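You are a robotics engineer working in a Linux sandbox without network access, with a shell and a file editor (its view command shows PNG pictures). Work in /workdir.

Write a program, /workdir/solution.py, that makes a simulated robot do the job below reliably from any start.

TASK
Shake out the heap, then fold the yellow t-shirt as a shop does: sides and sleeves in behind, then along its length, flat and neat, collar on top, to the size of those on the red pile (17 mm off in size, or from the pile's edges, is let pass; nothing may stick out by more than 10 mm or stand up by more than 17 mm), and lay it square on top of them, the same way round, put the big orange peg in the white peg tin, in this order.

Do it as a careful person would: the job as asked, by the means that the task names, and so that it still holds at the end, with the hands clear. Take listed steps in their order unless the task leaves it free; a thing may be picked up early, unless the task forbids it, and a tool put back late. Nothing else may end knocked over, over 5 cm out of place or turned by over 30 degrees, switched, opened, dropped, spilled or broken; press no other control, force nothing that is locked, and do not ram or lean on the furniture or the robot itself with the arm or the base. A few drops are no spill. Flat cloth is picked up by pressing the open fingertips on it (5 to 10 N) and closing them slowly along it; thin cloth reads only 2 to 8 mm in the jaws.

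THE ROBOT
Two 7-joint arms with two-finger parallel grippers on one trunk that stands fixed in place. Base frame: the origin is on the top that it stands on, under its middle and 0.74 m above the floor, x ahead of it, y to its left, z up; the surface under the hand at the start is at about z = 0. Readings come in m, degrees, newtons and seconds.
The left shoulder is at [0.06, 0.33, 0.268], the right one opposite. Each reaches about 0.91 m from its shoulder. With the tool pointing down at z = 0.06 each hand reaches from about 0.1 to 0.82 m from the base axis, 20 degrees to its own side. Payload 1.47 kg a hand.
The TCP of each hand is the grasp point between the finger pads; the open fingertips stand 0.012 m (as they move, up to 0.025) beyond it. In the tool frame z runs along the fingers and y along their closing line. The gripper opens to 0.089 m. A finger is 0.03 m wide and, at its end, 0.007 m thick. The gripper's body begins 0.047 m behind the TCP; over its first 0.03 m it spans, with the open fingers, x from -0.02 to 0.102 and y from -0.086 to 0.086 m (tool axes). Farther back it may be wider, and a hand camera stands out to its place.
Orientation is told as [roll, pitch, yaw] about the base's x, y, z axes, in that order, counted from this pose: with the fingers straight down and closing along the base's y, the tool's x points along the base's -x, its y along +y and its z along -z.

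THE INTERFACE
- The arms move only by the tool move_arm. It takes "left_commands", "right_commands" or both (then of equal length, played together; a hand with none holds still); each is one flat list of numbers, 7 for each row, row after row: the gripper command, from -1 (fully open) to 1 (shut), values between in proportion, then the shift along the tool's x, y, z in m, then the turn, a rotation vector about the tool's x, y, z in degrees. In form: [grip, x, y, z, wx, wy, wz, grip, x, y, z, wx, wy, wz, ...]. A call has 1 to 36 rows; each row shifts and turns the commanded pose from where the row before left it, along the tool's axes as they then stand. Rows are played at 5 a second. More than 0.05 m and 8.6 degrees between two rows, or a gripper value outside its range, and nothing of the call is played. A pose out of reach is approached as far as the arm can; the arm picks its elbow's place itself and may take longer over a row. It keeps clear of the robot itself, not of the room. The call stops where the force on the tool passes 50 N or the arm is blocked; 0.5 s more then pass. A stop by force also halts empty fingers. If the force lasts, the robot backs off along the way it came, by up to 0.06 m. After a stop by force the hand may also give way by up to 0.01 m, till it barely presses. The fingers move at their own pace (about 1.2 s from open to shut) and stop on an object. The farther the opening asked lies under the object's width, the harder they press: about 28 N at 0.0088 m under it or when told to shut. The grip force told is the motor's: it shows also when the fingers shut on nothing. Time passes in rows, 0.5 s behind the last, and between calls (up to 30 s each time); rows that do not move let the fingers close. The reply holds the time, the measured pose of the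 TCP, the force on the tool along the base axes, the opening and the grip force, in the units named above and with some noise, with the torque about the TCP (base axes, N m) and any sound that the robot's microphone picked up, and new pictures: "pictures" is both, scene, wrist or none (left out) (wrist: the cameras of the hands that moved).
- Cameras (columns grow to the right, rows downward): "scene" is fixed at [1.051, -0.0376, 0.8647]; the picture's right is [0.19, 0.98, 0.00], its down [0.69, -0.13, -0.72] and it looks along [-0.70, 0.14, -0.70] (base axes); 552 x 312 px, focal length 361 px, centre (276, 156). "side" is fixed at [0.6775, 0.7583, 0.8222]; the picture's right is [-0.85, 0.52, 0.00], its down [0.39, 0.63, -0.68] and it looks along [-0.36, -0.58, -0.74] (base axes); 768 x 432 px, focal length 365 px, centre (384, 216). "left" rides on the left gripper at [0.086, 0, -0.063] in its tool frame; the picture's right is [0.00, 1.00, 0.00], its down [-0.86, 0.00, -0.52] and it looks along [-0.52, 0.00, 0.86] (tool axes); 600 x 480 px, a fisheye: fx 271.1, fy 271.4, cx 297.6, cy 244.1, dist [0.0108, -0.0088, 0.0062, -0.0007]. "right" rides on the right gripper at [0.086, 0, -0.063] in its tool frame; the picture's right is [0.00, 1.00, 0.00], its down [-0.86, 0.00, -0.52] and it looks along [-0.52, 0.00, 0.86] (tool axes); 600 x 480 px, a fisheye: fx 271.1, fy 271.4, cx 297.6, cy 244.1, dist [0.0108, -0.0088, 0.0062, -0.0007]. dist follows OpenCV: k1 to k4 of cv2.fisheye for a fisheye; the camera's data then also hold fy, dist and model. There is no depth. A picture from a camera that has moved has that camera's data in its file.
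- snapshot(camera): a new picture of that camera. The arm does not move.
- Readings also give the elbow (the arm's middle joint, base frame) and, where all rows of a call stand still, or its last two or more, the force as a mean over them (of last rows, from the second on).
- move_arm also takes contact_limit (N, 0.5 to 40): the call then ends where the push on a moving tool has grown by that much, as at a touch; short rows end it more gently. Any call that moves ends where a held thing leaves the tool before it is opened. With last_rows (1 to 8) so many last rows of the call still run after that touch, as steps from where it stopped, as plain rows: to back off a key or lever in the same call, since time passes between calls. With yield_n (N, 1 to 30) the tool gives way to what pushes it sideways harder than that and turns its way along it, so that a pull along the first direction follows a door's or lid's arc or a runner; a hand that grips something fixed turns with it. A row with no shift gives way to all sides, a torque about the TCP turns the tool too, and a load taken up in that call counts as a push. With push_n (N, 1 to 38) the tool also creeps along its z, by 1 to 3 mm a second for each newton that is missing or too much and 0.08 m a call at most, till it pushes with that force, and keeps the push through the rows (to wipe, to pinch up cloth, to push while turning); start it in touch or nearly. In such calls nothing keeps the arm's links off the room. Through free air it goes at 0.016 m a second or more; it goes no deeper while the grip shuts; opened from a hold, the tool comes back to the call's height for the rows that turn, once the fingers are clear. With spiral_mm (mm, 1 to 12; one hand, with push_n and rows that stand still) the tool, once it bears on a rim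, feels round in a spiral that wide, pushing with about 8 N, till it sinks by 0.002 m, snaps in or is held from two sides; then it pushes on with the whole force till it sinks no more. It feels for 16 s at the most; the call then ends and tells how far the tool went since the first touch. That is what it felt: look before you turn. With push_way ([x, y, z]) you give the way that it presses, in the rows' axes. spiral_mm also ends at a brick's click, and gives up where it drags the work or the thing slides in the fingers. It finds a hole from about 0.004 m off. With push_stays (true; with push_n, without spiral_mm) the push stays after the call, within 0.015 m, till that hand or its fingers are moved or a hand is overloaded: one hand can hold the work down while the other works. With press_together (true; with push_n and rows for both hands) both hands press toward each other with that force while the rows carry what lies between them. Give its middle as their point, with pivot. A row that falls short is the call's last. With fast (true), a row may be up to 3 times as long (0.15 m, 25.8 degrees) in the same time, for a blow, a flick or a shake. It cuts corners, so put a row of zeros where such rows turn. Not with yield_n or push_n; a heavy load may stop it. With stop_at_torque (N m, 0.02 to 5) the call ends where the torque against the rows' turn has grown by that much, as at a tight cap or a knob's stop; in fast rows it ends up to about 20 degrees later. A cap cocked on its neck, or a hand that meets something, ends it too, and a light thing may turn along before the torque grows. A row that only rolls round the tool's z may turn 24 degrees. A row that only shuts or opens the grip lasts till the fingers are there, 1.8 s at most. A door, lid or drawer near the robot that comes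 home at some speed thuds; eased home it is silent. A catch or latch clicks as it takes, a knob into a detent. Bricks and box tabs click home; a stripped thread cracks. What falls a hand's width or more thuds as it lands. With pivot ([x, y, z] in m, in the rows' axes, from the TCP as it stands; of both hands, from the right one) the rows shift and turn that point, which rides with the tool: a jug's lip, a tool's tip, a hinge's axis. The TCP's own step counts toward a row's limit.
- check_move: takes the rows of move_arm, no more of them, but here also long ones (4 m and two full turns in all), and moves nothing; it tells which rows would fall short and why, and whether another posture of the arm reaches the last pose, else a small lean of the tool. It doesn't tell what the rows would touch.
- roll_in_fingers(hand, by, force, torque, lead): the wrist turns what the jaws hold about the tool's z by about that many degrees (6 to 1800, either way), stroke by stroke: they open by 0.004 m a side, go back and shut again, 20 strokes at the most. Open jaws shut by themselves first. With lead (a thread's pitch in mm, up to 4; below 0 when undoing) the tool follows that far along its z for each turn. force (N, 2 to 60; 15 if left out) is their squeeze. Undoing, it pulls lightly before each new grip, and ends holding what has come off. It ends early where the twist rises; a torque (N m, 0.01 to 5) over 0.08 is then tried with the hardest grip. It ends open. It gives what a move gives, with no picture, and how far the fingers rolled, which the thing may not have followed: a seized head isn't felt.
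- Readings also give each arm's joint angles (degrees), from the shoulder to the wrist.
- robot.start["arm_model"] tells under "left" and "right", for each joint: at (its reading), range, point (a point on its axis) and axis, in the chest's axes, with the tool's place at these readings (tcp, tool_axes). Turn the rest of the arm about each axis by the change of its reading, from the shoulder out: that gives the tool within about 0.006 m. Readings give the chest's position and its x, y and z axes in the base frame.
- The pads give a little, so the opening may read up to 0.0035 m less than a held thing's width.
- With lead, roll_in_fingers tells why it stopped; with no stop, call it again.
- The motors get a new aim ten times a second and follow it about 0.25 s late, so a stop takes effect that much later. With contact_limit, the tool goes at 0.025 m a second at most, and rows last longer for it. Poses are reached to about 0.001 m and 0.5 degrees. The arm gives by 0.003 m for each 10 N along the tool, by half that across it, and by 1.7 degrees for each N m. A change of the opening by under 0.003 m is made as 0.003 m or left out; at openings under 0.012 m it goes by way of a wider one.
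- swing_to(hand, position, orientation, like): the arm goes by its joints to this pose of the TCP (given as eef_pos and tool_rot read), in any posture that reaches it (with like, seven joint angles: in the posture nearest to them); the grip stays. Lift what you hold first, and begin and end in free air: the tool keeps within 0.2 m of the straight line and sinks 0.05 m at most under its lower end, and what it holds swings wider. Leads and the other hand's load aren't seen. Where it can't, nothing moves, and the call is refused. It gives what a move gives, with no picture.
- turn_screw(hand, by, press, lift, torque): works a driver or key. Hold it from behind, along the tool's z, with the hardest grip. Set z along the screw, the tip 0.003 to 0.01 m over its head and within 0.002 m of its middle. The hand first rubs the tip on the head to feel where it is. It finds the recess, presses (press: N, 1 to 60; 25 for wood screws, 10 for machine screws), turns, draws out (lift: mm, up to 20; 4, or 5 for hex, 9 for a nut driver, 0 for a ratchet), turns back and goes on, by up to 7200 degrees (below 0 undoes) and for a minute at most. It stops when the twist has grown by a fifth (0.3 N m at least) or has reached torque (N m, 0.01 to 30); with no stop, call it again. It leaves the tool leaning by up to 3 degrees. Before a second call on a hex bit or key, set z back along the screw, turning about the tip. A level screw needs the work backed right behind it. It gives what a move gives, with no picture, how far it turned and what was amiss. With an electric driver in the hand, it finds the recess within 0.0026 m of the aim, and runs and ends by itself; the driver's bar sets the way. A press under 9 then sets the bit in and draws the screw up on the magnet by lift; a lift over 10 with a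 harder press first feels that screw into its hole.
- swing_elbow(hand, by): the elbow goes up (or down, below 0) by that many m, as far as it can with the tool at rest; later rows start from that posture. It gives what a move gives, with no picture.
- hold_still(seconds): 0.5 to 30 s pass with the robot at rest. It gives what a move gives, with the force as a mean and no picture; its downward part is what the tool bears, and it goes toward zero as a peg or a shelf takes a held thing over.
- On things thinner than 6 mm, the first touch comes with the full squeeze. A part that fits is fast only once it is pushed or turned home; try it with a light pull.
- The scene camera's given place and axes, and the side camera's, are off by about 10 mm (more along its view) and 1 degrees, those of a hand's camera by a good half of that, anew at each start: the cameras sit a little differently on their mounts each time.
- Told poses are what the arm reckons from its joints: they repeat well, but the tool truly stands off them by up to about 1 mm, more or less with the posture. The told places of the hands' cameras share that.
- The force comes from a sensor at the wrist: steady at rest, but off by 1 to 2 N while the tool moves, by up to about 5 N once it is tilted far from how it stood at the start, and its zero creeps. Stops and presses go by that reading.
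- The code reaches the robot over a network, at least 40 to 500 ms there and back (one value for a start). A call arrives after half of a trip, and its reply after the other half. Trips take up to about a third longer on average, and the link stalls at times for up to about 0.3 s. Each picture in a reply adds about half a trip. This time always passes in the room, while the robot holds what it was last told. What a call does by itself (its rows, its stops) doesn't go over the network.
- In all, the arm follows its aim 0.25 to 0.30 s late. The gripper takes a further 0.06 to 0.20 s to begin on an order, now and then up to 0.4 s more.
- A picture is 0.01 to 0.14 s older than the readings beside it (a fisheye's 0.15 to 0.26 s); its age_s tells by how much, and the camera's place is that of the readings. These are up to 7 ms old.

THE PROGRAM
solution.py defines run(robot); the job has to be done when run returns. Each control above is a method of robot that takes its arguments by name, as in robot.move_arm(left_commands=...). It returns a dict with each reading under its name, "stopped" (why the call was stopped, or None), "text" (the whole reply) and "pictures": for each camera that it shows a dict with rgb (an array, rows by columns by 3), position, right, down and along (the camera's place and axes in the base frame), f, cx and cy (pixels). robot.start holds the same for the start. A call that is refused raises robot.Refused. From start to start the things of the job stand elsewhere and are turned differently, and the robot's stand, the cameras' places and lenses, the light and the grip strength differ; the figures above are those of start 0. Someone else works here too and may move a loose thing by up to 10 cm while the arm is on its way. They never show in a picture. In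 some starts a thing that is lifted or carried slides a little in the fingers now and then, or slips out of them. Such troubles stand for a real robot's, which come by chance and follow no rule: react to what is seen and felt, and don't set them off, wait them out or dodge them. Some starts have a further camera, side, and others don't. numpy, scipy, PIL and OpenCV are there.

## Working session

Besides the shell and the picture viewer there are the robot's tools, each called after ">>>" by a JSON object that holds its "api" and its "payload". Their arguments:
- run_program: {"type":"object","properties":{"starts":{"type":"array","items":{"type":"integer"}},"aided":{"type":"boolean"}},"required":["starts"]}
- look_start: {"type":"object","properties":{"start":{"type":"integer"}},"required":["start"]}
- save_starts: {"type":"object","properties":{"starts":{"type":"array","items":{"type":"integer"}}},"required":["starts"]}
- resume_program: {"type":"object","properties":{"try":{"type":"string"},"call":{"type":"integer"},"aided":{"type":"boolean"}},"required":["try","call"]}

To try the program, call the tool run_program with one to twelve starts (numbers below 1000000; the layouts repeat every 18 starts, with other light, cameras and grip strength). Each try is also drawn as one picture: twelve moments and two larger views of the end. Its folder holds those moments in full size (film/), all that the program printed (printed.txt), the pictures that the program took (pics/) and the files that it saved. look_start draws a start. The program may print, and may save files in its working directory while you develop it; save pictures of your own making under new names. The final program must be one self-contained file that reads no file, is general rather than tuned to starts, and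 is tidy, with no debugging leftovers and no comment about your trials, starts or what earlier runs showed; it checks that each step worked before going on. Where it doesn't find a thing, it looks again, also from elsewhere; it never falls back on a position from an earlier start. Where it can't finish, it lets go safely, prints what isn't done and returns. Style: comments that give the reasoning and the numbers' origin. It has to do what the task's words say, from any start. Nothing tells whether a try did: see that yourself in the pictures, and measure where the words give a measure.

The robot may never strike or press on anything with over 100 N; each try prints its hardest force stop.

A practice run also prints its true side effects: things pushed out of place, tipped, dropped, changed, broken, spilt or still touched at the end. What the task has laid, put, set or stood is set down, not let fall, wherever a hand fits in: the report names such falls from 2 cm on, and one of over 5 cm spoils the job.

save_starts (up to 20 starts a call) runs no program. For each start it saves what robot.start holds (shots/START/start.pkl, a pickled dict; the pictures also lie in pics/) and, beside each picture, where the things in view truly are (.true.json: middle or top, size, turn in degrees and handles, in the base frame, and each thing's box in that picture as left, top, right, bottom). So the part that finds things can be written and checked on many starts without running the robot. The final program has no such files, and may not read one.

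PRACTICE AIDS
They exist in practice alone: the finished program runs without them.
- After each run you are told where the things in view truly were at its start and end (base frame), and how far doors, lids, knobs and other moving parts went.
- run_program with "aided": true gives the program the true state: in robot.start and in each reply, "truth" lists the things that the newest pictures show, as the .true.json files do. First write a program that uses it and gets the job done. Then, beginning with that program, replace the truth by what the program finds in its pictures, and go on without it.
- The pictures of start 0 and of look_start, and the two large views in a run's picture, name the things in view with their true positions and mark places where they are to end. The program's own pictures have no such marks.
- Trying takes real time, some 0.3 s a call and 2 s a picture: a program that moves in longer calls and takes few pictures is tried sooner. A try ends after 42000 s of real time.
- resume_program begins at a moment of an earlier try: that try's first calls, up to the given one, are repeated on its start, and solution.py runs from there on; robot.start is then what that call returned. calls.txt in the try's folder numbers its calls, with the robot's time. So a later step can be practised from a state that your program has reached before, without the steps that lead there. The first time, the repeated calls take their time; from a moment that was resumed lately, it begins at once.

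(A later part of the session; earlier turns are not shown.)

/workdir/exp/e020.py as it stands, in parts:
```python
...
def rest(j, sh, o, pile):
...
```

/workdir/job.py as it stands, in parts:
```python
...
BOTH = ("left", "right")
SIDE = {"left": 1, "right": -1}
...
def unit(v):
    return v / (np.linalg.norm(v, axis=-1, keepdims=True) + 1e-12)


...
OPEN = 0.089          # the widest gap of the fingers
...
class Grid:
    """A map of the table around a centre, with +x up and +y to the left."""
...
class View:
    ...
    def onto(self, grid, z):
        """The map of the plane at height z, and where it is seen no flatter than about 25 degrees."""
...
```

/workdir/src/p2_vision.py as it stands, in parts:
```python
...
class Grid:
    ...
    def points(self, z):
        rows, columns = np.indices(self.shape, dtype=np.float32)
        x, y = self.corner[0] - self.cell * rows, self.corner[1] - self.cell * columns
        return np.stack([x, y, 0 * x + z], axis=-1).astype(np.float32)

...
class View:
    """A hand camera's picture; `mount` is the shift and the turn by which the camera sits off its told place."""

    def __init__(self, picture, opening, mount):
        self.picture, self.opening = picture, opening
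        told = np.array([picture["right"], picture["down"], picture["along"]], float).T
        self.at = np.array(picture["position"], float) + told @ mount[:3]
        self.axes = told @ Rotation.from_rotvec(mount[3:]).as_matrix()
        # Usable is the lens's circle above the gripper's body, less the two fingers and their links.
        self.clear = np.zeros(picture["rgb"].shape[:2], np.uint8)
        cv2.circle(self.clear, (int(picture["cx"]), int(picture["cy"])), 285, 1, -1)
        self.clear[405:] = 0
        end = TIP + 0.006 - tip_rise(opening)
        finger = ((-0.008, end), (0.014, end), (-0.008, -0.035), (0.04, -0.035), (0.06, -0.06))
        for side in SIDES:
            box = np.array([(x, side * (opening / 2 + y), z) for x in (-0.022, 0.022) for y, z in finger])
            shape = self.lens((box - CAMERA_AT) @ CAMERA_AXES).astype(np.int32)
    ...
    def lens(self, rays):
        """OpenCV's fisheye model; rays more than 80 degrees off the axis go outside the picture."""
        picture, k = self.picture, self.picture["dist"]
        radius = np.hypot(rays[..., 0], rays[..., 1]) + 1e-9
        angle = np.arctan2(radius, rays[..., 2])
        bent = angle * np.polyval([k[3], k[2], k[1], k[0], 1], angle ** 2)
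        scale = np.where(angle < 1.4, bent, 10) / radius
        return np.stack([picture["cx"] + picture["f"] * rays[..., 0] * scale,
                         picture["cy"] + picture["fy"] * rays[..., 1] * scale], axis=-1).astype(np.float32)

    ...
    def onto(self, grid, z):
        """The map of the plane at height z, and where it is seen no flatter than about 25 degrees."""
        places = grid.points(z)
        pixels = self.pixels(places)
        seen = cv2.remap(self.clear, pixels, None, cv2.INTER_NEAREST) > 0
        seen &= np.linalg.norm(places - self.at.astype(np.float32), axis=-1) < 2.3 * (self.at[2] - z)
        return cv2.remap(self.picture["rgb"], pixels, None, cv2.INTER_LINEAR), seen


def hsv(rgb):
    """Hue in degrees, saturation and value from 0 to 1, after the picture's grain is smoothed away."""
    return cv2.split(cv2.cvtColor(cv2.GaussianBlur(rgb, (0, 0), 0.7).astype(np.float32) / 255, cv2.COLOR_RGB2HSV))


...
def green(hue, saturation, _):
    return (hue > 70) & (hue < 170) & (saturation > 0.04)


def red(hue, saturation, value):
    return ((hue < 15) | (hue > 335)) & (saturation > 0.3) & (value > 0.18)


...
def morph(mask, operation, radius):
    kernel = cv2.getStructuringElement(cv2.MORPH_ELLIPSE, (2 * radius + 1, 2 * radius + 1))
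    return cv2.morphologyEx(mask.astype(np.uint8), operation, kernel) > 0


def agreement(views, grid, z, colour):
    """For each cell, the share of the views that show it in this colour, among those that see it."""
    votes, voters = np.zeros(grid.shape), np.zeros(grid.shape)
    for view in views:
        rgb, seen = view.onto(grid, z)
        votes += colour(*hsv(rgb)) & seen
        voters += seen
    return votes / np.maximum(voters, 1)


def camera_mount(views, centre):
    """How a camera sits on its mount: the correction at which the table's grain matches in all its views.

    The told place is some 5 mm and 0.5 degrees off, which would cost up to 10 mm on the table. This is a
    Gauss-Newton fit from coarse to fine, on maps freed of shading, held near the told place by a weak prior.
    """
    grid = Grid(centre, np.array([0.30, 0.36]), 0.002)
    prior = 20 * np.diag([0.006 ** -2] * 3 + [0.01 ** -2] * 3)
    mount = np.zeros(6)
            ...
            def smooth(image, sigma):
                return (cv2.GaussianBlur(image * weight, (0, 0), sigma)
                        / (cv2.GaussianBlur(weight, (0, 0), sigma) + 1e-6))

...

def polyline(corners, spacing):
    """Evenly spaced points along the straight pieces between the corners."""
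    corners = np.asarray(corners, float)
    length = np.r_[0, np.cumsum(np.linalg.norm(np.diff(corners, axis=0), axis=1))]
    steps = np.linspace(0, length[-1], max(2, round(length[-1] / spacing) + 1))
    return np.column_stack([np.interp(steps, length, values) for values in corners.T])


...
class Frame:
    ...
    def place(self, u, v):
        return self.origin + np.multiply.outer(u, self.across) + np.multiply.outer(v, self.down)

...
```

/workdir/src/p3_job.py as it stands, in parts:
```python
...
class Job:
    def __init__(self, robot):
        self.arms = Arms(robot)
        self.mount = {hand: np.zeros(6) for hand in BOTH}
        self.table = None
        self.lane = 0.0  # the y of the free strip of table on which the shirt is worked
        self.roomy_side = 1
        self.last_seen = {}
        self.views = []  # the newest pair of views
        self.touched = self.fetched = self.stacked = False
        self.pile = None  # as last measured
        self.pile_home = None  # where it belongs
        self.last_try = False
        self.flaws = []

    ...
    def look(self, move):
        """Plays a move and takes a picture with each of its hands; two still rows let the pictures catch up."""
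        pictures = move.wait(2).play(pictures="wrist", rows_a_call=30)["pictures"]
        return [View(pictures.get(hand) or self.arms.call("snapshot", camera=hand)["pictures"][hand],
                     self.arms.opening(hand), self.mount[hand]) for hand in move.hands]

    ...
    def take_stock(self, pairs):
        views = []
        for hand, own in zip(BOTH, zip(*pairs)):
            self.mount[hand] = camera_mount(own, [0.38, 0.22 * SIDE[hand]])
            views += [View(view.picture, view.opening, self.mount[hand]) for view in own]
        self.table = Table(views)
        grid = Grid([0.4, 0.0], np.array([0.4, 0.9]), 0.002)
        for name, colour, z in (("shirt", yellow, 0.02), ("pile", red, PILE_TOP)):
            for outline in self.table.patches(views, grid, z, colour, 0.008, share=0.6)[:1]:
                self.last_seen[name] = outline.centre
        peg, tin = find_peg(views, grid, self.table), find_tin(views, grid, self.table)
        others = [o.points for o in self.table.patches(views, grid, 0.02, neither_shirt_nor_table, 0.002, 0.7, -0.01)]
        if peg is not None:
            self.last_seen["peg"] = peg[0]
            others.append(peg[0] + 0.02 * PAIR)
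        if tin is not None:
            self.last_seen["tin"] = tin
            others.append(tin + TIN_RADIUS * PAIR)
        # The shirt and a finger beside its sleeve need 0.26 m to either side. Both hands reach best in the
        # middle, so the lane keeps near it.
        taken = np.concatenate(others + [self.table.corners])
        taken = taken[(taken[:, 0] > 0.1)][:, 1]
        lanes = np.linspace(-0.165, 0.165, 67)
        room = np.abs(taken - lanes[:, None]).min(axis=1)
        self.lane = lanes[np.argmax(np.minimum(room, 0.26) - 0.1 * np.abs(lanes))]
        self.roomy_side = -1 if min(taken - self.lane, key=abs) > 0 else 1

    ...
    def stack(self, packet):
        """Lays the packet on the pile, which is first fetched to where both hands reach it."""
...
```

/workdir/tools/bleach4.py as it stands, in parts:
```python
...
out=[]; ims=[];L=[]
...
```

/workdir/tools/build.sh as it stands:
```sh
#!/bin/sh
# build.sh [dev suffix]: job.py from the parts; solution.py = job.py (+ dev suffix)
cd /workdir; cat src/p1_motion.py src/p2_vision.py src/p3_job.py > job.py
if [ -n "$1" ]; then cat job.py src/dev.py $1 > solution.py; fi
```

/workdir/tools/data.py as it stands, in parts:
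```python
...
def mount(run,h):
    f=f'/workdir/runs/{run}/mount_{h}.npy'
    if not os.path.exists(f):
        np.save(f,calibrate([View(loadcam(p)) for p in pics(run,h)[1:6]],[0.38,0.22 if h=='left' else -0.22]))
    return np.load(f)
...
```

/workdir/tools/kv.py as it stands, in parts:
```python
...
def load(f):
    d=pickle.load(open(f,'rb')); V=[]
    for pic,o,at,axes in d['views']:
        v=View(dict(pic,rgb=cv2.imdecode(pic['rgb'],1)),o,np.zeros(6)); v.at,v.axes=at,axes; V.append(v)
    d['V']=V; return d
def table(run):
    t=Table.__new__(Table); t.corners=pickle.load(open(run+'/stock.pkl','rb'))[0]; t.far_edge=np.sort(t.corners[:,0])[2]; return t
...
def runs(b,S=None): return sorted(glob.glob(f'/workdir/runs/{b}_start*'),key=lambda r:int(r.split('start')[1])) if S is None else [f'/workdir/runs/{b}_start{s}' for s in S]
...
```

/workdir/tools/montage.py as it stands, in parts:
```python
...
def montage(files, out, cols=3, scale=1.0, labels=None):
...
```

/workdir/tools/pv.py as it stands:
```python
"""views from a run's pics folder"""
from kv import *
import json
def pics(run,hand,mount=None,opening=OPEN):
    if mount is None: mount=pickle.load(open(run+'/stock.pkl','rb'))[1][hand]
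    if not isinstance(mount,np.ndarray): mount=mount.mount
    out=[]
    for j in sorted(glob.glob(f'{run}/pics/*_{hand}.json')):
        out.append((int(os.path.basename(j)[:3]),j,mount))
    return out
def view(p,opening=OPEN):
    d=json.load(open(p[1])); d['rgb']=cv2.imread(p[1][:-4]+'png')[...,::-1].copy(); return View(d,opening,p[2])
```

View /workdir/view/a.png

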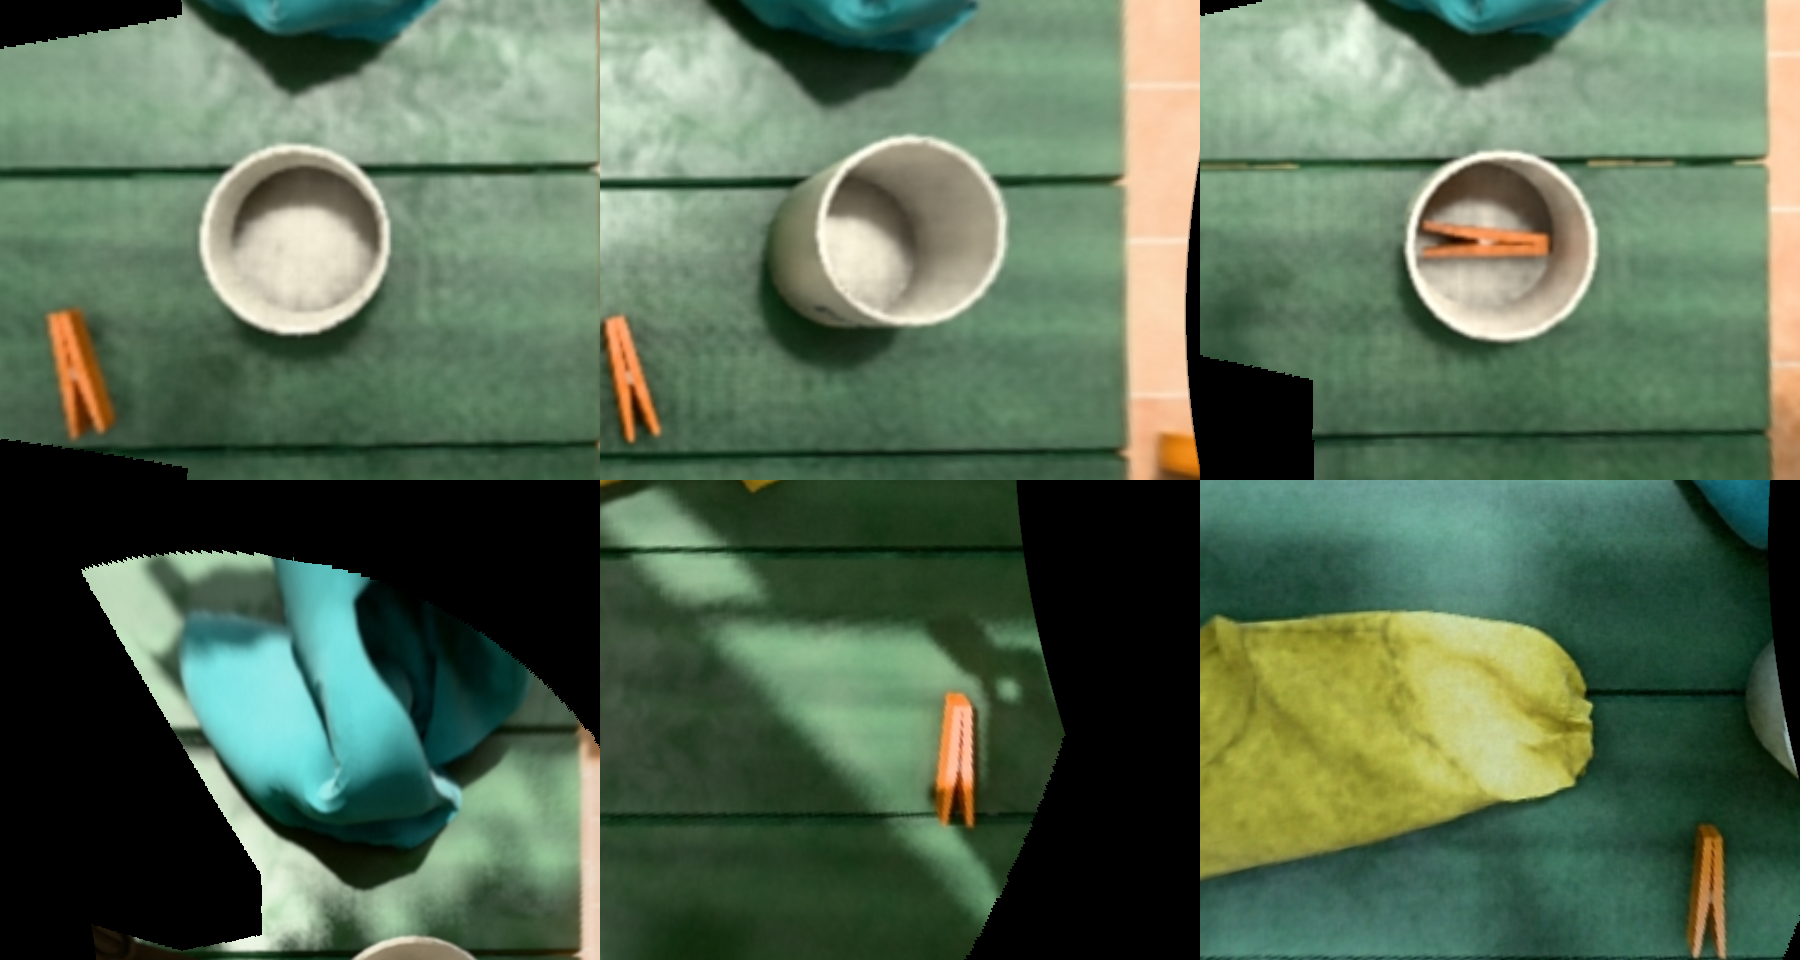

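```bash
cd /workdir/tools; cat > /tmp/c.py <<'E'
import sys; sys.path.insert(0,'/workdir/tools')
from pv import *
for r in runs('022')+runs('023'):
    m=pickle.load(open(r+'/stock.pkl','rb'))[1]; d=json.load(open(pics(r,'right')[1][1]))
    print(os.path.basename(r),*[np.r_[m[h][:3]*1e3,np.degrees(m[h][3:])].round(1) for h in BOTH],d['f'],d['cx'],d['cy'])
r='/workdir/runs/023_start115'; ims=[]
for p in pics(r,'right')[1:6]+pics(r,'right')[-1:]:
    v=view(p); g=Grid([0.36,-0.25],np.array([.24,.3]),0.001); rgb,seen=v.onto(g,0); im=(rgb*seen[...,None])[...,::-1].copy()
    for k in range(0,600,100): cv2.line(im,(k,0),(k,480),(0,0,255)); cv2.line(im,(0,k),(600,k),(0,0,255))
    ims.append(im)
montage(ims,'/workdir/view/a.png',3,1.0,['']*len(ims))
E
python3 /tmp/c.py; python3 -c "
import json
for s in (7,25,205,223):
    print([ (t['name'],t.get('size')) for t in json.load(open(f'/workdir/shots/{s}/pics/000_right.true.json')) if 'tin' in t['name'] or 'peg' in t['name']])"
```

```text
022_start0 [-2.8 -1.2 -2.8  0.2 -0.3  0.6] [-0.1 -0.1  0.4  0.5 -0.2 -0.2] 271.1 297.6 244.1
022_start1 [ 2.9 -2.1 -7.  -0.7 -0.7  0.5] [ 0.9  2.7 -8.1 -0.2 -0.9  0.2] 271.1 297.6 244.1
022_start3 [ 4.4  2.1 -0.2  0.1  0.1 -0.4] [ -0.2   3.  -10.   -0.2   0.4   0.3] 271.1 297.6 244.1
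022_start6 [-1.2  7.2  2.2 -0.  -0.1  0.3] [-3.6 -3.1  5.  -0.4  0.  -0.9] 271.1 297.6 244.1
022_start8 [ 4.3  8.3  5.4 -0.3 -0.6 -0.1] [ 1.6  4.4  2.4  0.2 -0.4 -0.2] 271.1 297.6 244.1
022_start10 [-2.1 -2.1  7.   0.1  0.5  0.5] [ 1.4  5.8 -0.3  0.4 -0.5 -0.2] 271.1 297.6 244.1
022_start11 [ -1.3  -0.3 -13.2   0.2   0.   -0.3] [ 0.6 -1.1  2.8  0.6  0.6 -0.5] 271.1 297.6 244.1
022_start12 [-2.2  4.6 -2.2 -0.3 -0.5 -0.2] [ 0.2 -1.7 -5.4  0.4 -0.3  0. ] 271.1 297.6 244.1
022_start13 [-1.6  6.4  3.7  0.1 -0.3  0.3] [-5.7 -5.6 -2.6 -0.3  0.5  0. ] 271.1 297.6 244.1
022_start14 [-1.2  7.6 -6.3 -0.2 -0.4  0. ] [ 1.   4.1  3.5  0.3 -0.  -0.3] 271.1 297.6 244.1
022_start15 [ 1.9  0.4 -4.6  0.3  0.3  0.3] [ -0.8  -3.7 -10.8   0.2  -0.2  -0. ] 271.1 297.6 244.1
022_start17 [ 4.5 -4.  -1.2 -0.7  0.   0.7] [-0.2  0.7  0.7 -0.1  0.5 -0.4] 271.1 297.6 244.1
023_start108 [-1.6  8.4  2.9 -0.  -0.5  0.7] [ 0.1 -7.5 -3.1  0.1  0.2  0.1] 271.1 297.6 244.1
023_start110 [-2.   2.4 -3.2  0.  -0.2  0.1] [ 1.4 -5.1 -0.9  0.   0.1 -0.1] 271.1 297.6 244.1
023_start112 [-4.1  5.7 -7.5  0.1  0.2  0.3] [-2.3 -6.3 -1.6  0.2 -0.2 -0.8] 271.1 297.6 244.1
023_start113 [ 1.1  2.9 -1.1 -0.8 -0.2 -0. ] [-3.8 -1.6 -2.5 -0.4 -0.2 -0.4] 271.1 297.6 244.1
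023_start114 [ 4.3 -2.9 -1.9 -0.2 -0.3  0.4] [-0.2 -2.4 -0.9  0.4  0.6 -0.1] 271.1 297.6 244.1
023_start115 [-2.3  1.8  4.2  0.5 -0.2  0.2] [-1.2 -5.3  3.7  0.   0.2 -0.7] 271.1 297.6 244.1
023_start117 [-2.4  4.2  6.   0.6 -0.4  0.3] [ 3.6  0.1  7.3  0.1 -0.2 -0.2] 271.1 297.6 244.1
023_start118 [3.7 6.2 2.  0.4 0.6 0.2] [ 2.7  1.5 -0.1 -0.4  0.   0.2] 271.1 297.6 244.1
023_start119 [ 4.  -3.9 -1.9 -0.1  0.5  0.7] [  5.   -1.8 -10.3   0.1   0.1   0. ] 271.1 297.6 244.1
023_start121 [ 4.9  0.5  2.  -0.4 -0.1 -0. ] [-5.  -2.5 -4.4  0.2 -0.4  0.9] 271.1 297.6 244.1
023_start124 [ 6.4  6.5  7.1  0.1 -0.5  0.1] [-1.4 -2.4  1.9 -0.3 -0.2 -0.2] 271.1 297.6 244.1
023_start125 [ 1.8  2.8 -2.8  0.4 -0.7 -0.2] [ 2.7  3.7  2.2 -0.2 -0.1 -0.3] 271.1 297.6 244.1Traceback (most recent call last):
  File "<string>", line 4, in <module>
    print([ (t['name'],t.get('size')) for t in json.load(open(f'/workdir/shots/{s}/pics/000_right.true.json')) if 'tin' in t['name'] or 'peg' in t['name']])
                                                                                                                           ~^^^^^^^^
TypeError: string indices must be integers, not 'str'
```

View /workdir/view/a.png

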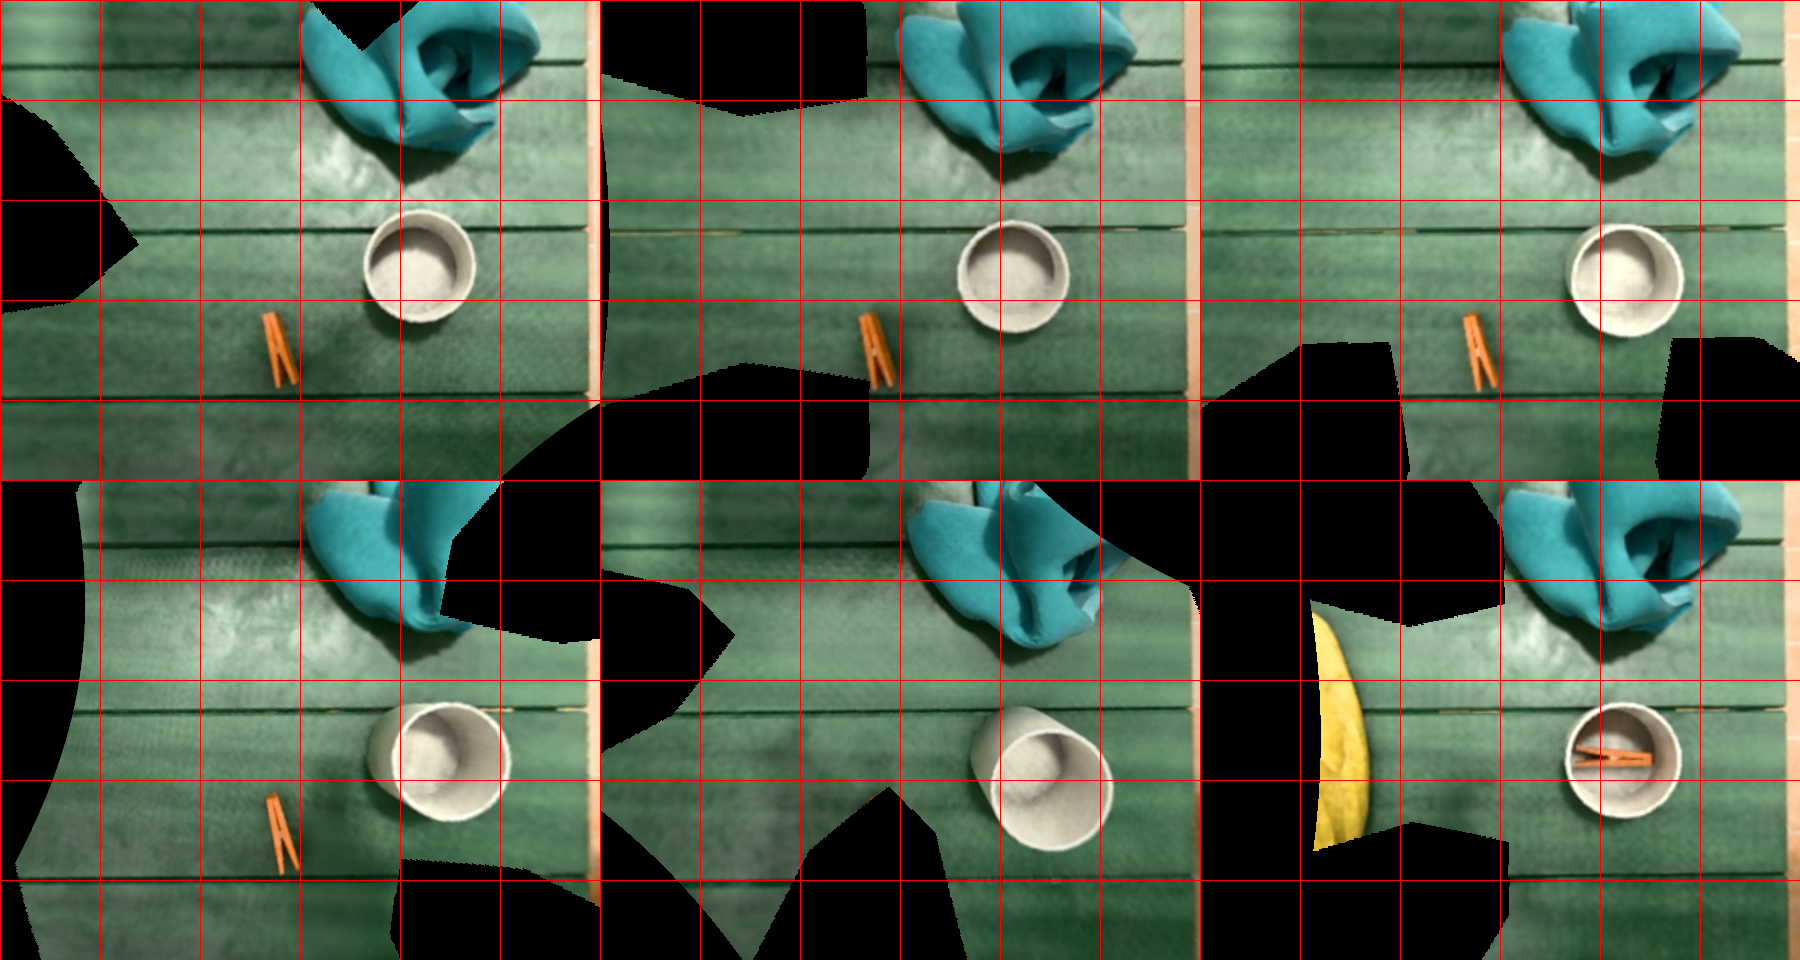

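```bash
cd /workdir; cat > /tmp/c.py <<'E'
import json,glob,os,collections
sz=collections.defaultdict(dict)
for p in glob.glob('shots/*'):
    s=int(os.path.basename(p))
    for f in glob.glob(p+'/pics/*.true.json'):
        for t in json.load(open(f))['things']:
            sz[t['name']][s]=t
for n,d in sz.items():
    c=collections.defaultdict(list)
    for s,t in sorted(d.items()): c[str(t.get('size'))].append(s)
    print(n,len(d),len(c),list(c.items())[:(40 if len(c)<45 and ('tin' in n or 'peg' in n or 'red' in n) else 3)])
print(sz['white peg tin'][7]); print(sz['yellow t-shirt'][7])
E
python3 /tmp/c.py | cut -c1-2500; grep -i "tin" runs/023_start115/printed.txt | head
```

```text
yellow t-shirt 78 1 [('None', [0, 1, 2, 3, 4, 5, 6, 7, 8, 9, 10, 11, 12, 13, 14, 15, 16, 17, 18, 19, 20, 21, 22, 23, 24, 25, 26, 27, 28, 29, 30, 31, 32, 33, 34, 35, 36, 37, 112, 119, 200, 201, 202, 203, 204, 205, 206, 207, 208, 209, 210, 211, 212, 213, 214, 215, 216, 217, 218, 219, 220, 221, 222, 223, 224, 225, 226, 227, 228, 229, 230, 231, 232, 233, 234, 235, 236, 237])]
big orange peg 78 1 [('[0.068, 0.018, 0.016]', [0, 1, 2, 3, 4, 5, 6, 7, 8, 9, 10, 11, 12, 13, 14, 15, 16, 17, 18, 19, 20, 21, 22, 23, 24, 25, 26, 27, 28, 29, 30, 31, 32, 33, 34, 35, 36, 37, 112, 119, 200, 201, 202, 203, 204, 205, 206, 207, 208, 209, 210, 211, 212, 213, 214, 215, 216, 217, 218, 219, 220, 221, 222, 223, 224, 225, 226, 227, 228, 229, 230, 231, 232, 233, 234, 235, 236, 237])]
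white peg tin 78 2 [('[0.09, 0.09, 0.06]', [0, 1, 3, 4, 6, 7, 8, 9, 10, 11, 12, 13, 14, 16, 18, 19, 20, 21, 22, 24, 30, 31, 33, 35, 37, 119, 202, 204, 209, 210, 211, 213, 214, 216, 217, 218, 219, 220, 223, 225, 228, 229, 230, 231, 236, 237]), ('[0.058, 0.058]', [2, 5, 15, 17, 23, 25, 26, 27, 28, 29, 32, 34, 36, 112, 200, 201, 203, 205, 206, 207, 208, 212, 215, 221, 222, 224, 226, 227, 232, 233, 234, 235])]
folded red t-shirt 72 1 [('[0.189, 0.229, 0.021]', [0, 1, 3, 4, 7, 8, 9, 10, 11, 12, 13, 14, 15, 17, 18, 19, 20, 21, 22, 23, 24, 25, 26, 27, 28, 29, 30, 31, 32, 33, 34, 35, 36, 37, 112, 119, 200, 201, 202, 203, 204, 205, 206, 207, 208, 209, 210, 211, 213, 214, 215, 216, 217, 218, 219, 220, 221, 222, 223, 224, 225, 226, 227, 228, 229, 230, 231, 232, 233, 234, 235, 237])]
teal swim shorts 23 1 [('None', [0, 3, 6, 9, 10, 14, 17, 19, 20, 21, 22, 24, 28, 35, 204, 208, 215, 216, 218, 226, 230, 236, 237])]
orange hand towel 16 1 [('None', [2, 10, 12, 16, 28, 30, 31, 32, 200, 208, 210, 212, 226, 228, 229, 230])]
{'name': 'white peg tin', 'centre': [0.331, -0.358, 0.03], 'size': [0.09, 0.09, 0.06], 'yaw': -88.0, 'tilt': 0, 'foot_top_z': [0.0, 0.06], 'box': [-5, 148, 40, 204]}
{'name': 'yellow t-shirt', 'centre': [0.564, 0.561, 0.032], 'corners': [[0.61, 0.442, 0.008], [0.663, 0.515, 0.002], [0.495, 0.662, 0.004], [0.465, 0.614, 0.004]], 'top_z': 0.111, 'own_corners': [[0.485, 0.558, 0.001], [0.558, 0.565, 0.001], [0.612, 0.461, 0.001], [0.511, 0.639, 0.001]], 'lies_open': 0.21, 'neck': [0.648, 0.537, 0.005], 'box': [364, 214, 469, 311]}
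```

```bash
cd /workdir/tools; cat > /tmp/c.py <<'E'
import sys; sys.path.insert(0,'/workdir/tools')
from pv import *
from scipy.signal import find_peaks
for r in runs('022')+runs('023'):
    tb=table(r); c=tb.corners; out=[]
    for h in BOTH:
        for k in (2,5):
            v=view(pics(r,h)[k]); g=Grid([0.35,v.at[1]-0.08*SIDE[h]],np.array([.33,.03]),0.0005); rgb,seen=v.onto(g,0)
            L=np.log(rgb[...,1]+10.); p=np.median(ndimage.gaussian_filter1d(L,14,axis=0)-ndimage.gaussian_filter1d(L,3,axis=0),axis=1)*seen.all(1)
            pk=find_peaks(p,height=0.15,distance=200)[0]; out.append(h[0]+str((g.corner[0]-pk*g.cell).round(3)))
    print(os.path.basename(r)[4:],np.linalg.norm(np.diff(c[:3],axis=0),axis=1),*out)
E
python3 /tmp/c.py
```

```text
start0 [1.208 0.784] l[0.53  0.371 0.21  0.049] l[0.53  0.371] r[0.589 0.37  0.209 0.05 ] r[0.528 0.37 ]
start1 [1.208 0.793] l[0.579 0.42  0.261 0.102] l[0.579 0.42  0.26 ] r[0.421 0.262] r[0.58  0.421 0.264]
start3 [1.204 0.785] l[0.581 0.421 0.26 ] l[0.582 0.421 0.259] r[0.421 0.264 0.107] r[0.578 0.422 0.264]
start6 [1.221 0.882] l[0.58  0.42  0.26  0.099] l[0.58 0.42 0.26] r[0.615 0.502 0.257 0.092] r[0.42]
start8 [1.212 0.792] l[0.583 0.099] l[0.584 0.422 0.259] r[0.581 0.421 0.26  0.1  ] r[0.581 0.422 0.26 ]
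start10 [1.228 0.74 ] l[0.432 0.269 0.105] l[0.431 0.266] r[0.292 0.109] r[0.27]
start11 [1.216 0.792] l[0.519 0.222 0.107] l[0.575 0.422 0.266] r[0.58  0.42  0.26  0.101] r[0.58  0.42  0.261]
start12 [1.212 0.832] l[0.05] l[0.489] r[0.632 0.53  0.373 0.212 0.051] r[0.63  0.53  0.371]
start13 [1.212 0.792] l[] l[] r[0.53  0.371 0.212] r[0.53 0.37]
start14 [1.208 0.784] l[0.481 0.322 0.163] l[0.481 0.322] r[0.321 0.16 ] r[0.482 0.32 ]
start15 [1.204 0.784] l[0.581 0.421 0.261 0.102] l[0.579 0.421 0.261] r[0.575 0.42  0.264] r[0.575 0.421 0.266]
start17 [1.208 0.784] l[0.532 0.374 0.213] l[0.532 0.371] r[0.54  0.372 0.213] r[0.372]
start108 [1.216 0.794] l[0.532 0.37  0.211 0.049] l[0.531 0.37 ] r[0.37 0.21] r[0.53 0.37]
start110 [1.212 0.78 ] l[0.479 0.32  0.161] l[0.48  0.319] r[0.32  0.159] r[0.48  0.319]
start112 [1.234 0.841] l[0.579 0.421 0.261 0.103] l[0.579 0.42  0.263] r[0.422 0.26  0.099] r[0.582 0.421]
start113 [1.212 0.881] l[0.421 0.261 0.101] l[0.58  0.421 0.261] r[0.58  0.421 0.261 0.102] r[0.58  0.42  0.262]
start114 [0.796 1.212] l[0.581 0.421 0.26  0.1  ] l[0.581 0.421 0.26 ] r[0.496 0.26  0.099] r[0.42  0.259]
start115 [1.228 0.82 ] l[0.532 0.372 0.209 0.046] l[0.532 0.37 ] r[0.37  0.203] r[0.535 0.368]
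start117 [1.219 0.796] l[0.582 0.421 0.26  0.098] l[0.583 0.421 0.259] r[0.581 0.421 0.26  0.099] r[0.581 0.42  0.259]
start118 [1.216 0.732] l[0.43  0.27  0.109] l[0.431 0.269] r[0.312 0.191] r[0.27]
start119 [1.208 0.788] l[0.524 0.216 0.1  ] l[0.58] r[0.58  0.421 0.261 0.105] r[0.579 0.421 0.265]
start121 [1.22  0.833] l[] l[0.672 0.434] r[0.53  0.37  0.209] r[0.53  0.369]
start124 [1.255 0.803] l[0.096] l[0.585 0.421 0.258] r[0.582 0.421 0.259 0.098] r[0.581 0.42  0.26 ]
start125 [1.212 0.811] l[0.53  0.371 0.21  0.049] l[0.53 0.37] r[0.536 0.369 0.209 0.048] r[0.37]
```

```bash
cd /workdir; mkdir -p old/src_023; cp src/*.py old/src_023/; python3 - <<'E'
import re
p='src/p2_vision.py'; s=open(p).read()
s=s.replace('''    """A hand camera's picture; `mount` is the shift and the turn by which the camera sits off its told place."""

    def __init__(self, picture, opening, mount):
        self.picture, self.opening = picture, opening
        told = np.array([picture["right"], picture["down"], picture["along"]], float).T
        self.at = np.array(picture["position"], float) + told @ mount[:3]
        self.axes = told @ Rotation.from_rotvec(mount[3:]).as_matrix()
''','''    """A hand camera's picture, with its errors taken out.

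    These are eight numbers: the shift and the turn by which the camera sits off its told place, the share by
    which its focal length is off, and its colour cast from blue to red.
    """

    def __init__(self, picture, opening, errors):
        self.picture, self.opening = picture, opening
        told = np.array([picture["right"], picture["down"], picture["along"]], float).T
        self.at = np.array(picture["position"], float) + told @ errors[:3]
        self.axes = told @ Rotation.from_rotvec(errors[3:6]).as_matrix()
        self.zoom = 1 + errors[6]
        # Clipped highlights have lost their colour, so the balance fades out toward white.
        self.rgb = np.dstack([np.interp(level, [0, 190, 255], [0, 190 * np.exp(errors[7] * share), 255])
                              for level, share in zip(cv2.split(picture["rgb"]), (-0.5, 0, 0.5))]).astype(np.uint8)
''')
s=s.replace("scale = np.where(angle < 1.4, bent, 10) / radius","scale = np.where(angle < 1.4, bent, 10) * self.zoom / radius")
s=s.replace('return cv2.remap(self.picture["rgb"], pixels, None, cv2.INTER_LINEAR), seen','return cv2.remap(self.rgb, pixels, None, cv2.INTER_LINEAR), seen')
a=s.index('def camera_mount'); b=s.index('def polyline')
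s=s[:a]+'''def colour_cast(views, grid):
    """How much redder than blue a camera shows the planks, which in white light have as much of each."""
    colours = np.concatenate([rgb[seen] for rgb, seen in (view.onto(grid, 0.0) for view in views)])
    colours = colours[(colours.min(axis=1) > 20) & (colours.argmax(axis=1) > 0)]
    # The planks' own glare and shade make up a part of what they show, so only 0.8 of it is blamed on the camera.
    return np.clip(0.8 * (np.median(np.log(colours[:, 0] / colours[:, 2])) + 0.03), -0.5, 0.5)


def camera_errors(views, centre):
    """A camera's errors, as View takes them: those at which the table's grain matches in all its views.

    The told place is some 5 mm and 0.5 degrees off and the focal length some 2 %, which would cost 10 mm on the
    table. This is a Gauss-Newton fit from coarse to fine, on maps freed of shading, with a weak prior.
    """
    grid = Grid(centre, np.array([0.30, 0.36]), 0.002)
    prior = 20 * np.diag([0.006 ** -2] * 3 + [0.01 ** -2] * 3 + [0.02 ** -2])
    errors = np.r_[np.zeros(7), colour_cast(views, grid)]
    for blur, stride in ((4, 3), (4, 3), (2.5, 2), (2.5, 2), (1.5, 2), (1.5, 2), (1, 1)):
        maps = []
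        for view in (View(told.picture, told.opening, errors) for told in views):
            rgb, seen = view.onto(grid, 0.0)
            seen &= morph(morph(green(*hsv(rgb)), cv2.MORPH_CLOSE, 3), cv2.MORPH_ERODE, 3)
            grain = np.log(rgb[..., 1].astype(np.float32) + 12)
            grain = smooth(grain, seen, blur) - smooth(grain, seen, 2.5 * blur)
            grain /= np.sqrt(smooth(grain ** 2, seen, 5 * blur) + 1e-4)
            some = np.s_[::stride, ::stride]
            dx, dy = (-slope[some] / grid.cell for slope in np.gradient(grain))
            rays = grid.points(0.0)[some] - view.at
            normal = np.stack([dx, dy, -(dx * rays[..., 0] + dy * rays[..., 1]) / rays[..., 2]], axis=-1)
            off_axis = np.arccos(np.clip(unit(rays) @ view.axes[:, 2], -1, 1))
            zoom = normal @ view.axes[:, 2] * np.linalg.norm(rays, axis=-1) / np.sinc(off_axis / np.pi)
            effect = np.dstack([normal @ view.axes, np.cross(rays, normal) @ view.axes, zoom])
            maps.append((grain[some], morph(seen, cv2.MORPH_ERODE, int(blur) + 1)[some], effect))
        pairs = [(a, b, a[1] & b[1]) for a, b in itertools.combinations(maps, 2)]
        effects = np.concatenate([a[2][both] - b[2][both] for a, b, both in pairs])
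        misses = np.concatenate([a[0][both] - b[0][both] for a, b, both in pairs])
        weighted = effects.T / (1 + (misses / 0.8) ** 2)
        errors[:7] += np.linalg.solve(weighted @ effects + prior, 1.5 * weighted @ misses - prior @ errors[:7])
    return errors


'''+s[b:]
s=s.replace('''def agreement(views''','''def smooth(image, seen, sigma):
    """Blurs the seen part of a map without drawing in the rest."""
    weight = seen.astype(np.float32)
    return cv2.GaussianBlur(image * weight, (0, 0), sigma) / (cv2.GaussianBlur(weight, (0, 0), sigma) + 1e-6)


def agreement(views''')
open(p,'w').write(s)
p='src/p3_job.py'; s=open(p).read()
s=s.replace("self.mount = {hand: np.zeros(6) for hand in BOTH}","self.errors = {hand: np.zeros(8) for hand in BOTH}  # of the cameras").replace("self.mount[hand] = camera_mount","self.errors[hand] = camera_errors").replace("self.mount[hand]","self.errors[hand]")
open(p,'w').write(s)
E
sh tools/build.sh; cd tools; sed -i 's/np.zeros(6)); v.at,v.axes=at,axes/np.r_[np.zeros(6),pic.get("zc",(0,0))]); v.at,v.axes=at,axes/' kv.py
cat > cal2.py <<'E'
from pv import *
from scipy.signal import find_peaks
import time
from multiprocessing import Pool
def one(r):
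    out=[]; E={}
    for h in BOTH:
        P=pics(r,h,np.zeros(8))[1:6]; t=time.time(); e=E[h]=camera_errors([view(p) for p in P],[0.38,0.22*SIDE[h]]); t=time.time()-t
        sp=[]
        for k in (0,1,2,4):
            v=view(P[k][:2]+(e,)); g=Grid([0.35,v.at[1]-0.08*SIDE[h]],np.array([.33,.03]),0.0005); rgb,seen=v.onto(g,0)
            L=np.log(rgb[...,1]+10.); p=np.median(ndimage.gaussian_filter1d(L,14,axis=0)-ndimage.gaussian_filter1d(L,3,axis=0),axis=1)*seen.all(1)
            d=np.diff(find_peaks(p,height=0.15,distance=200)[0])*0.5; sp+=list(d[abs(d-160)<10])
        out.append('%s %s %.1f'%(h[0],np.r_[e[:3]*1e3,np.degrees(e[3:6]),e[6:]*100].round(1),np.median(sp) if sp else 0))
    print(os.path.basename(r),*out,'%.1fs'%t); pickle.dump(E,open(r+'/errors.pkl','wb'))
if __name__=='__main__':
    cv2.setNumThreads(1); Pool(2).map(one,[r for b in sys.argv[1:] for r in runs(b) if os.path.exists(r+'/stock.pkl')])
E
OMP_NUM_THREADS=1 python3 cal2.py 022 023
```

```text
022_start0 l [-2.8 -1.  -4.9  0.2 -0.3  0.6  0.4  9.5] 160.0 r [-0.1  0.  -1.   0.5 -0.2 -0.1  0.3 13.1] 159.0 1.3s
022_start1 l [  2.9  -2.  -10.1  -0.7  -0.7   0.5   0.8   0.5] 159.0 r [  0.7   2.8 -10.6  -0.2  -0.9   0.3   0.2  -0.1] 159.5 1.2s
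022_start3 l [ 4.4  2.  -0.8  0.1  0.1 -0.4  0.2  9.9] 160.5 r [ -0.5   3.2 -16.5  -0.2   0.4   0.4   1.3   9.5] 157.5 1.2s
022_start14 l [-1.1  7.7 -7.3 -0.2 -0.4  0.1  0.1  4.6] 159.5 r [ 1.1  4.1  6.8  0.3 -0.  -0.3 -0.7  4. ] 161.0 1.2s
022_start15 l [ 2.   0.5 -5.5  0.3  0.3  0.3  0.1  1. ] 159.5 r [ -0.8  -3.5 -19.3   0.2  -0.2   0.    1.5   6.6] 155.8 1.4s
022_start17 l [  4.6  -3.9  -0.7  -0.7   0.    0.8  -0.1 -13.2] 160.0 r [ -0.2   0.8  -0.2  -0.1   0.5  -0.5   0.2 -11.5] 159.5 1.0s
023_start108 l [-1.7  8.5  2.6  0.  -0.4  0.7  0.2 -3.4] 160.5 r [ 0.1 -7.5 -3.   0.1  0.2  0.1 -0.  -0.9] 160.0 1.1s
023_start110 l [-2.1  2.4 -3.2  0.  -0.2  0.   0.1  8. ] 159.5 r [ 1.4 -5.   1.5  0.   0.1 -0.2 -0.6 -0.2] 160.8 1.0s
023_start112 l [ -4.1   5.9 -10.    0.1   0.1   0.3   0.4  -4.7] 159.0 r [ -2.5  -5.6   1.2   0.3  -0.1  -1.   -0.3 -27.9] 160.5 1.0s
023_start117 l [-2.4  4.1  8.5  0.6 -0.4  0.4 -0.4 12.6] 161.0 r [ 3.7  0.1  8.6  0.  -0.2 -0.2 -0.2  4.2] 160.5 1.1s
023_start118 l [ 3.6  6.1  3.2  0.4  0.6  0.1 -0.2  0.6] 160.5 r [ 2.7  1.4 -1.7 -0.5  0.   0.3  0.4 -3.9] 0.0 1.1s
023_start119 l [ 4.  -3.9 -0.8 -0.1  0.5  0.7 -0.1  7.1] 0.0 r [  5.   -1.6 -15.6   0.1   0.1  -0.    0.9   6.5] 159.5 1.2s
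022_start6 l [-1.2  7.2  1.5 -0.  -0.1  0.3  0.3 -6.6] 160.0 r [-3.6 -3.1 14.7 -0.4  0.1 -1.1 -1.8 -1.5] 164.5 1.2s
022_start8 l [ 4.3  8.3  5.8 -0.3 -0.6 -0.1  0.1 10.5] 161.8 r [ 1.6  4.3  3.4  0.2 -0.4 -0.2 -0.2  6.4] 160.5 1.4s
022_start10 l [-2.4 -2.  13.8  0.2  0.5  0.6 -1.2 -7.4] 162.5 r [ 1.4  5.9  1.7  0.4 -0.5 -0.2 -0.4 -6.5] 161.0 1.2s
022_start11 l [ -1.2  -0.2 -20.1   0.2   0.   -0.5   1.1  -4.8] 0.0 r [ 0.5 -1.   2.4  0.6  0.6 -0.5  0.2 -6.7] 159.8 1.3s
022_start12 l [-2.1  4.6 -1.8 -0.3 -0.5 -0.2 -0.2  0.3] 0.0 r [ 0.1 -1.6 -6.2  0.4 -0.3 -0.   0.1 -4.6] 159.5 1.4s
022_start13 l [-1.7  6.1  7.3  0.1 -0.3  0.4 -0.8 -3. ] 0.0 r [-5.7 -5.6 -4.8 -0.3  0.5  0.   0.5 -1.6] 159.0 1.1s
023_start113 l [ 1.   2.9 -2.8 -0.7 -0.2 -0.1  0.5 -3.3] 159.5 r [-3.9 -1.5 -2.2 -0.4 -0.2 -0.4 -0.1 -7.9] 160.0 1.2s
023_start114 l [ 4.3 -2.8  0.  -0.2 -0.3  0.5 -0.6  7.1] 160.5 r [-0.2 -2.3 -0.4  0.4  0.6 -0.1 -0.2 -2. ] 161.0 1.1s
023_start115 l [-2.2  1.7  7.9  0.5 -0.2  0.4 -0.8 -2.8] 161.5 r [-1.3 -5.1 11.7  0.1  0.2 -0.9 -1.3 -1.9] 165.0 1.1s
023_start121 l [ 4.8  0.2  5.3 -0.5 -0.1 -0.  -0.8 10. ] 0.0 r [-4.9 -2.7 -3.   0.2 -0.4  1.  -0.4  4.3] 161.0 1.2s
023_start124 l [ 6.3  6.4 10.4  0.1 -0.5  0.2 -0.4 -5.1] 162.5 r [-1.5 -2.5  4.3 -0.4 -0.2 -0.2 -0.5  4.1] 161.0 1.1s
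023_start125 l [ 1.9  2.8  0.1  0.4 -0.7 -0.1 -0.7 -3. ] 160.5 r [ 2.7  3.7  1.4 -0.2 -0.1 -0.3  0.2 -8.1] 160.5 1.1s
```

```bash
cd /workdir/tools; cat > cal3.py <<'E'
from pv import *
from scipy.signal import find_peaks
import job
def mk(p,e):
    d=json.load(open(p[1])); d['rgb']=cv2.imread(p[1][:-4]+'png')[...,::-1].copy(); d['dist']=list(np.array(d['dist'])+[e[7],0,0,0]); d['fy']*=1+e[8]; d['cx']+=e[9]*271; d['cy']+=e[10]*271
    return View(d,OPEN,np.r_[e[:7],0])
def maps_of(P,e,grid,blur):
    out=[]
    for p in P:
        rgb,seen=mk(p,e).onto(grid,0.); seen&=morph(morph(green(*hsv(rgb)),cv2.MORPH_CLOSE,3),cv2.MORPH_ERODE,3)
        g=np.log(rgb[...,1].astype(np.float32)+12); g=smooth(g,seen,blur)-smooth(g,seen,2.5*blur); g/=np.sqrt(smooth(g**2,seen,5*blur)+1e-4)
        out.append((g,morph(seen,cv2.MORPH_ERODE,int(blur)+2)))
    return out
SIG=np.array([.006]*3+[.01]*3+[.02,.02,.01,.01,.01])
def fit(P,e,free,grid):
    for blur in (2.5,1.5,1.5,1,1):
        M=maps_of(P,e,grid,blur); J=[]
        for k in free:
            d=np.zeros(len(e)); d[k]=SIG[k]*0.1; J.append([(a[0]-b[0])/(2*d[k]) for a,b in zip(maps_of(P,e+d,grid,blur),maps_of(P,e-d,grid,blur))])
        pairs=[(i,j,M[i][1]&M[j][1]) for i,j in itertools.combinations(range(len(P)),2)]
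        r=np.concatenate([(M[i][0]-M[j][0])[m] for i,j,m in pairs]); A=np.array([np.concatenate([(Jk[i]-Jk[j])[m] for i,j,m in pairs]) for Jk in J]).T
        W=A.T/(1+(r/0.8)**2); pr=20*np.diag(SIG[free]**-2); e=e.copy(); e[free]+=np.linalg.solve(W@A+pr,-1.5*W@r-pr@e[free])
    return e,np.mean(np.log(1+(r/0.8)**2))
def spacing(P,e,h):
    sp=[]
    for k in (0,1,2,4):
        v=mk(P[k],e); g=Grid([0.35,v.at[1]-0.08*SIDE[h]],np.array([.33,.03]),0.0005); rgb,seen=v.onto(g,0)
        L=np.log(rgb[...,1]+10.); p=np.median(ndimage.gaussian_filter1d(L,14,axis=0)-ndimage.gaussian_filter1d(L,3,axis=0),axis=1)*seen.all(1)
        d=np.diff(find_peaks(p,height=0.15,distance=200)[0])*0.5; sp+=list(d[abs(d-160)<10])
    return np.array(sp)
if __name__=='__main__':
  for r,h in (('023_start115','right'),('022_start15','right')):
    r='/workdir/runs/'+r; P=pics(r,h)[1:6]; e0=np.r_[P[0][2],np.zeros(5)]; grid=Grid([0.38,0.22*SIDE[h]],np.array([.3,.36]),.002)
    for free in ([],[6],[7],[6,7],[6,7,8,9,10]):
        e,c=fit(P,e0,[0,1,2,3,4,5]+free,grid); print(free,np.r_[e[:3]*1e3,np.degrees(e[3:6]),e[6:]*100].round(1),'%.4f'%c,spacing(P,e,h))
E
time python3 cal3.py
```

```text
[] [-1.  -5.   7.   0.1  0.2 -0.8  0.   0.   0.   0.   0. ] 0.3740 [163.  165.  164.5 164.5 165.5 164.  164.  167.5 164.5]
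[6] [-1.1 -5.1  8.9  0.1  0.2 -0.8 -0.4  0.   0.   0.   0. ] 0.3713 [163.  164.5 165.5 164.5 166.  164.  164.  167.5 164.5]
[7] [-1.1 -5.1  7.   0.1  0.2 -0.8  0.  -0.   0.   0.   0. ] 0.3740 [163.  165.  164.5 164.5 165.5 164.  164.  167.5 165. ]
[6, 7] [-1.  -5.   8.8  0.1  0.2 -0.8 -0.5  0.2  0.   0.   0. ] 0.3710 [163.  165.  165.  165.  165.5 164.  164.  167.5 164.5]
[6, 7, 8, 9, 10] [-2.  -3.9  7.8 -0.  -0.1 -0.8 -0.4  0.5 -0.1 -0.8  0.4] 0.3693 [163.5 165.  165.  165.  166.  164.  164.5 167.5 165.5]
[] [ -1.2  -3.6 -13.4   0.1  -0.2  -0.1   0.    0.    0.    0.    0. ] 0.2812 [156.  157.  155.5 156.  157.5 157.  156.  156.  155.  156. ]
[6] [ -1.1  -3.5 -15.6   0.2  -0.2  -0.1   0.6   0.    0.    0.    0. ] 0.2793 [155.5 157.  155.  155.5 157.  156.5 155.5 156.  155.5 156. ]
[7] [ -1.1  -3.8 -13.    0.1  -0.2  -0.1   0.   -0.2   0.    0.    0. ] 0.2815 [156.  157.  155.5 156.  157.  157.  156.  156.  155.  155.5]
[6, 7] [ -1.   -4.  -16.1   0.1  -0.2  -0.1   0.9  -0.5   0.    0.    0. ] 0.2777 [155.5 157.  155.  155.5 157.  156.5 155.5 156.  155.  155.5]
[6, 7, 8, 9, 10] [ -0.8  -4.2 -16.3   0.1  -0.1  -0.1   1.   -0.5   0.    0.2  -0.1] 0.2772 [155.5 157.  155.  155.5 157.  156.5 155.5 156.  155.  155.5]
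real	1m51.393s
user	1m58.092s
sys	0m4.495s
```

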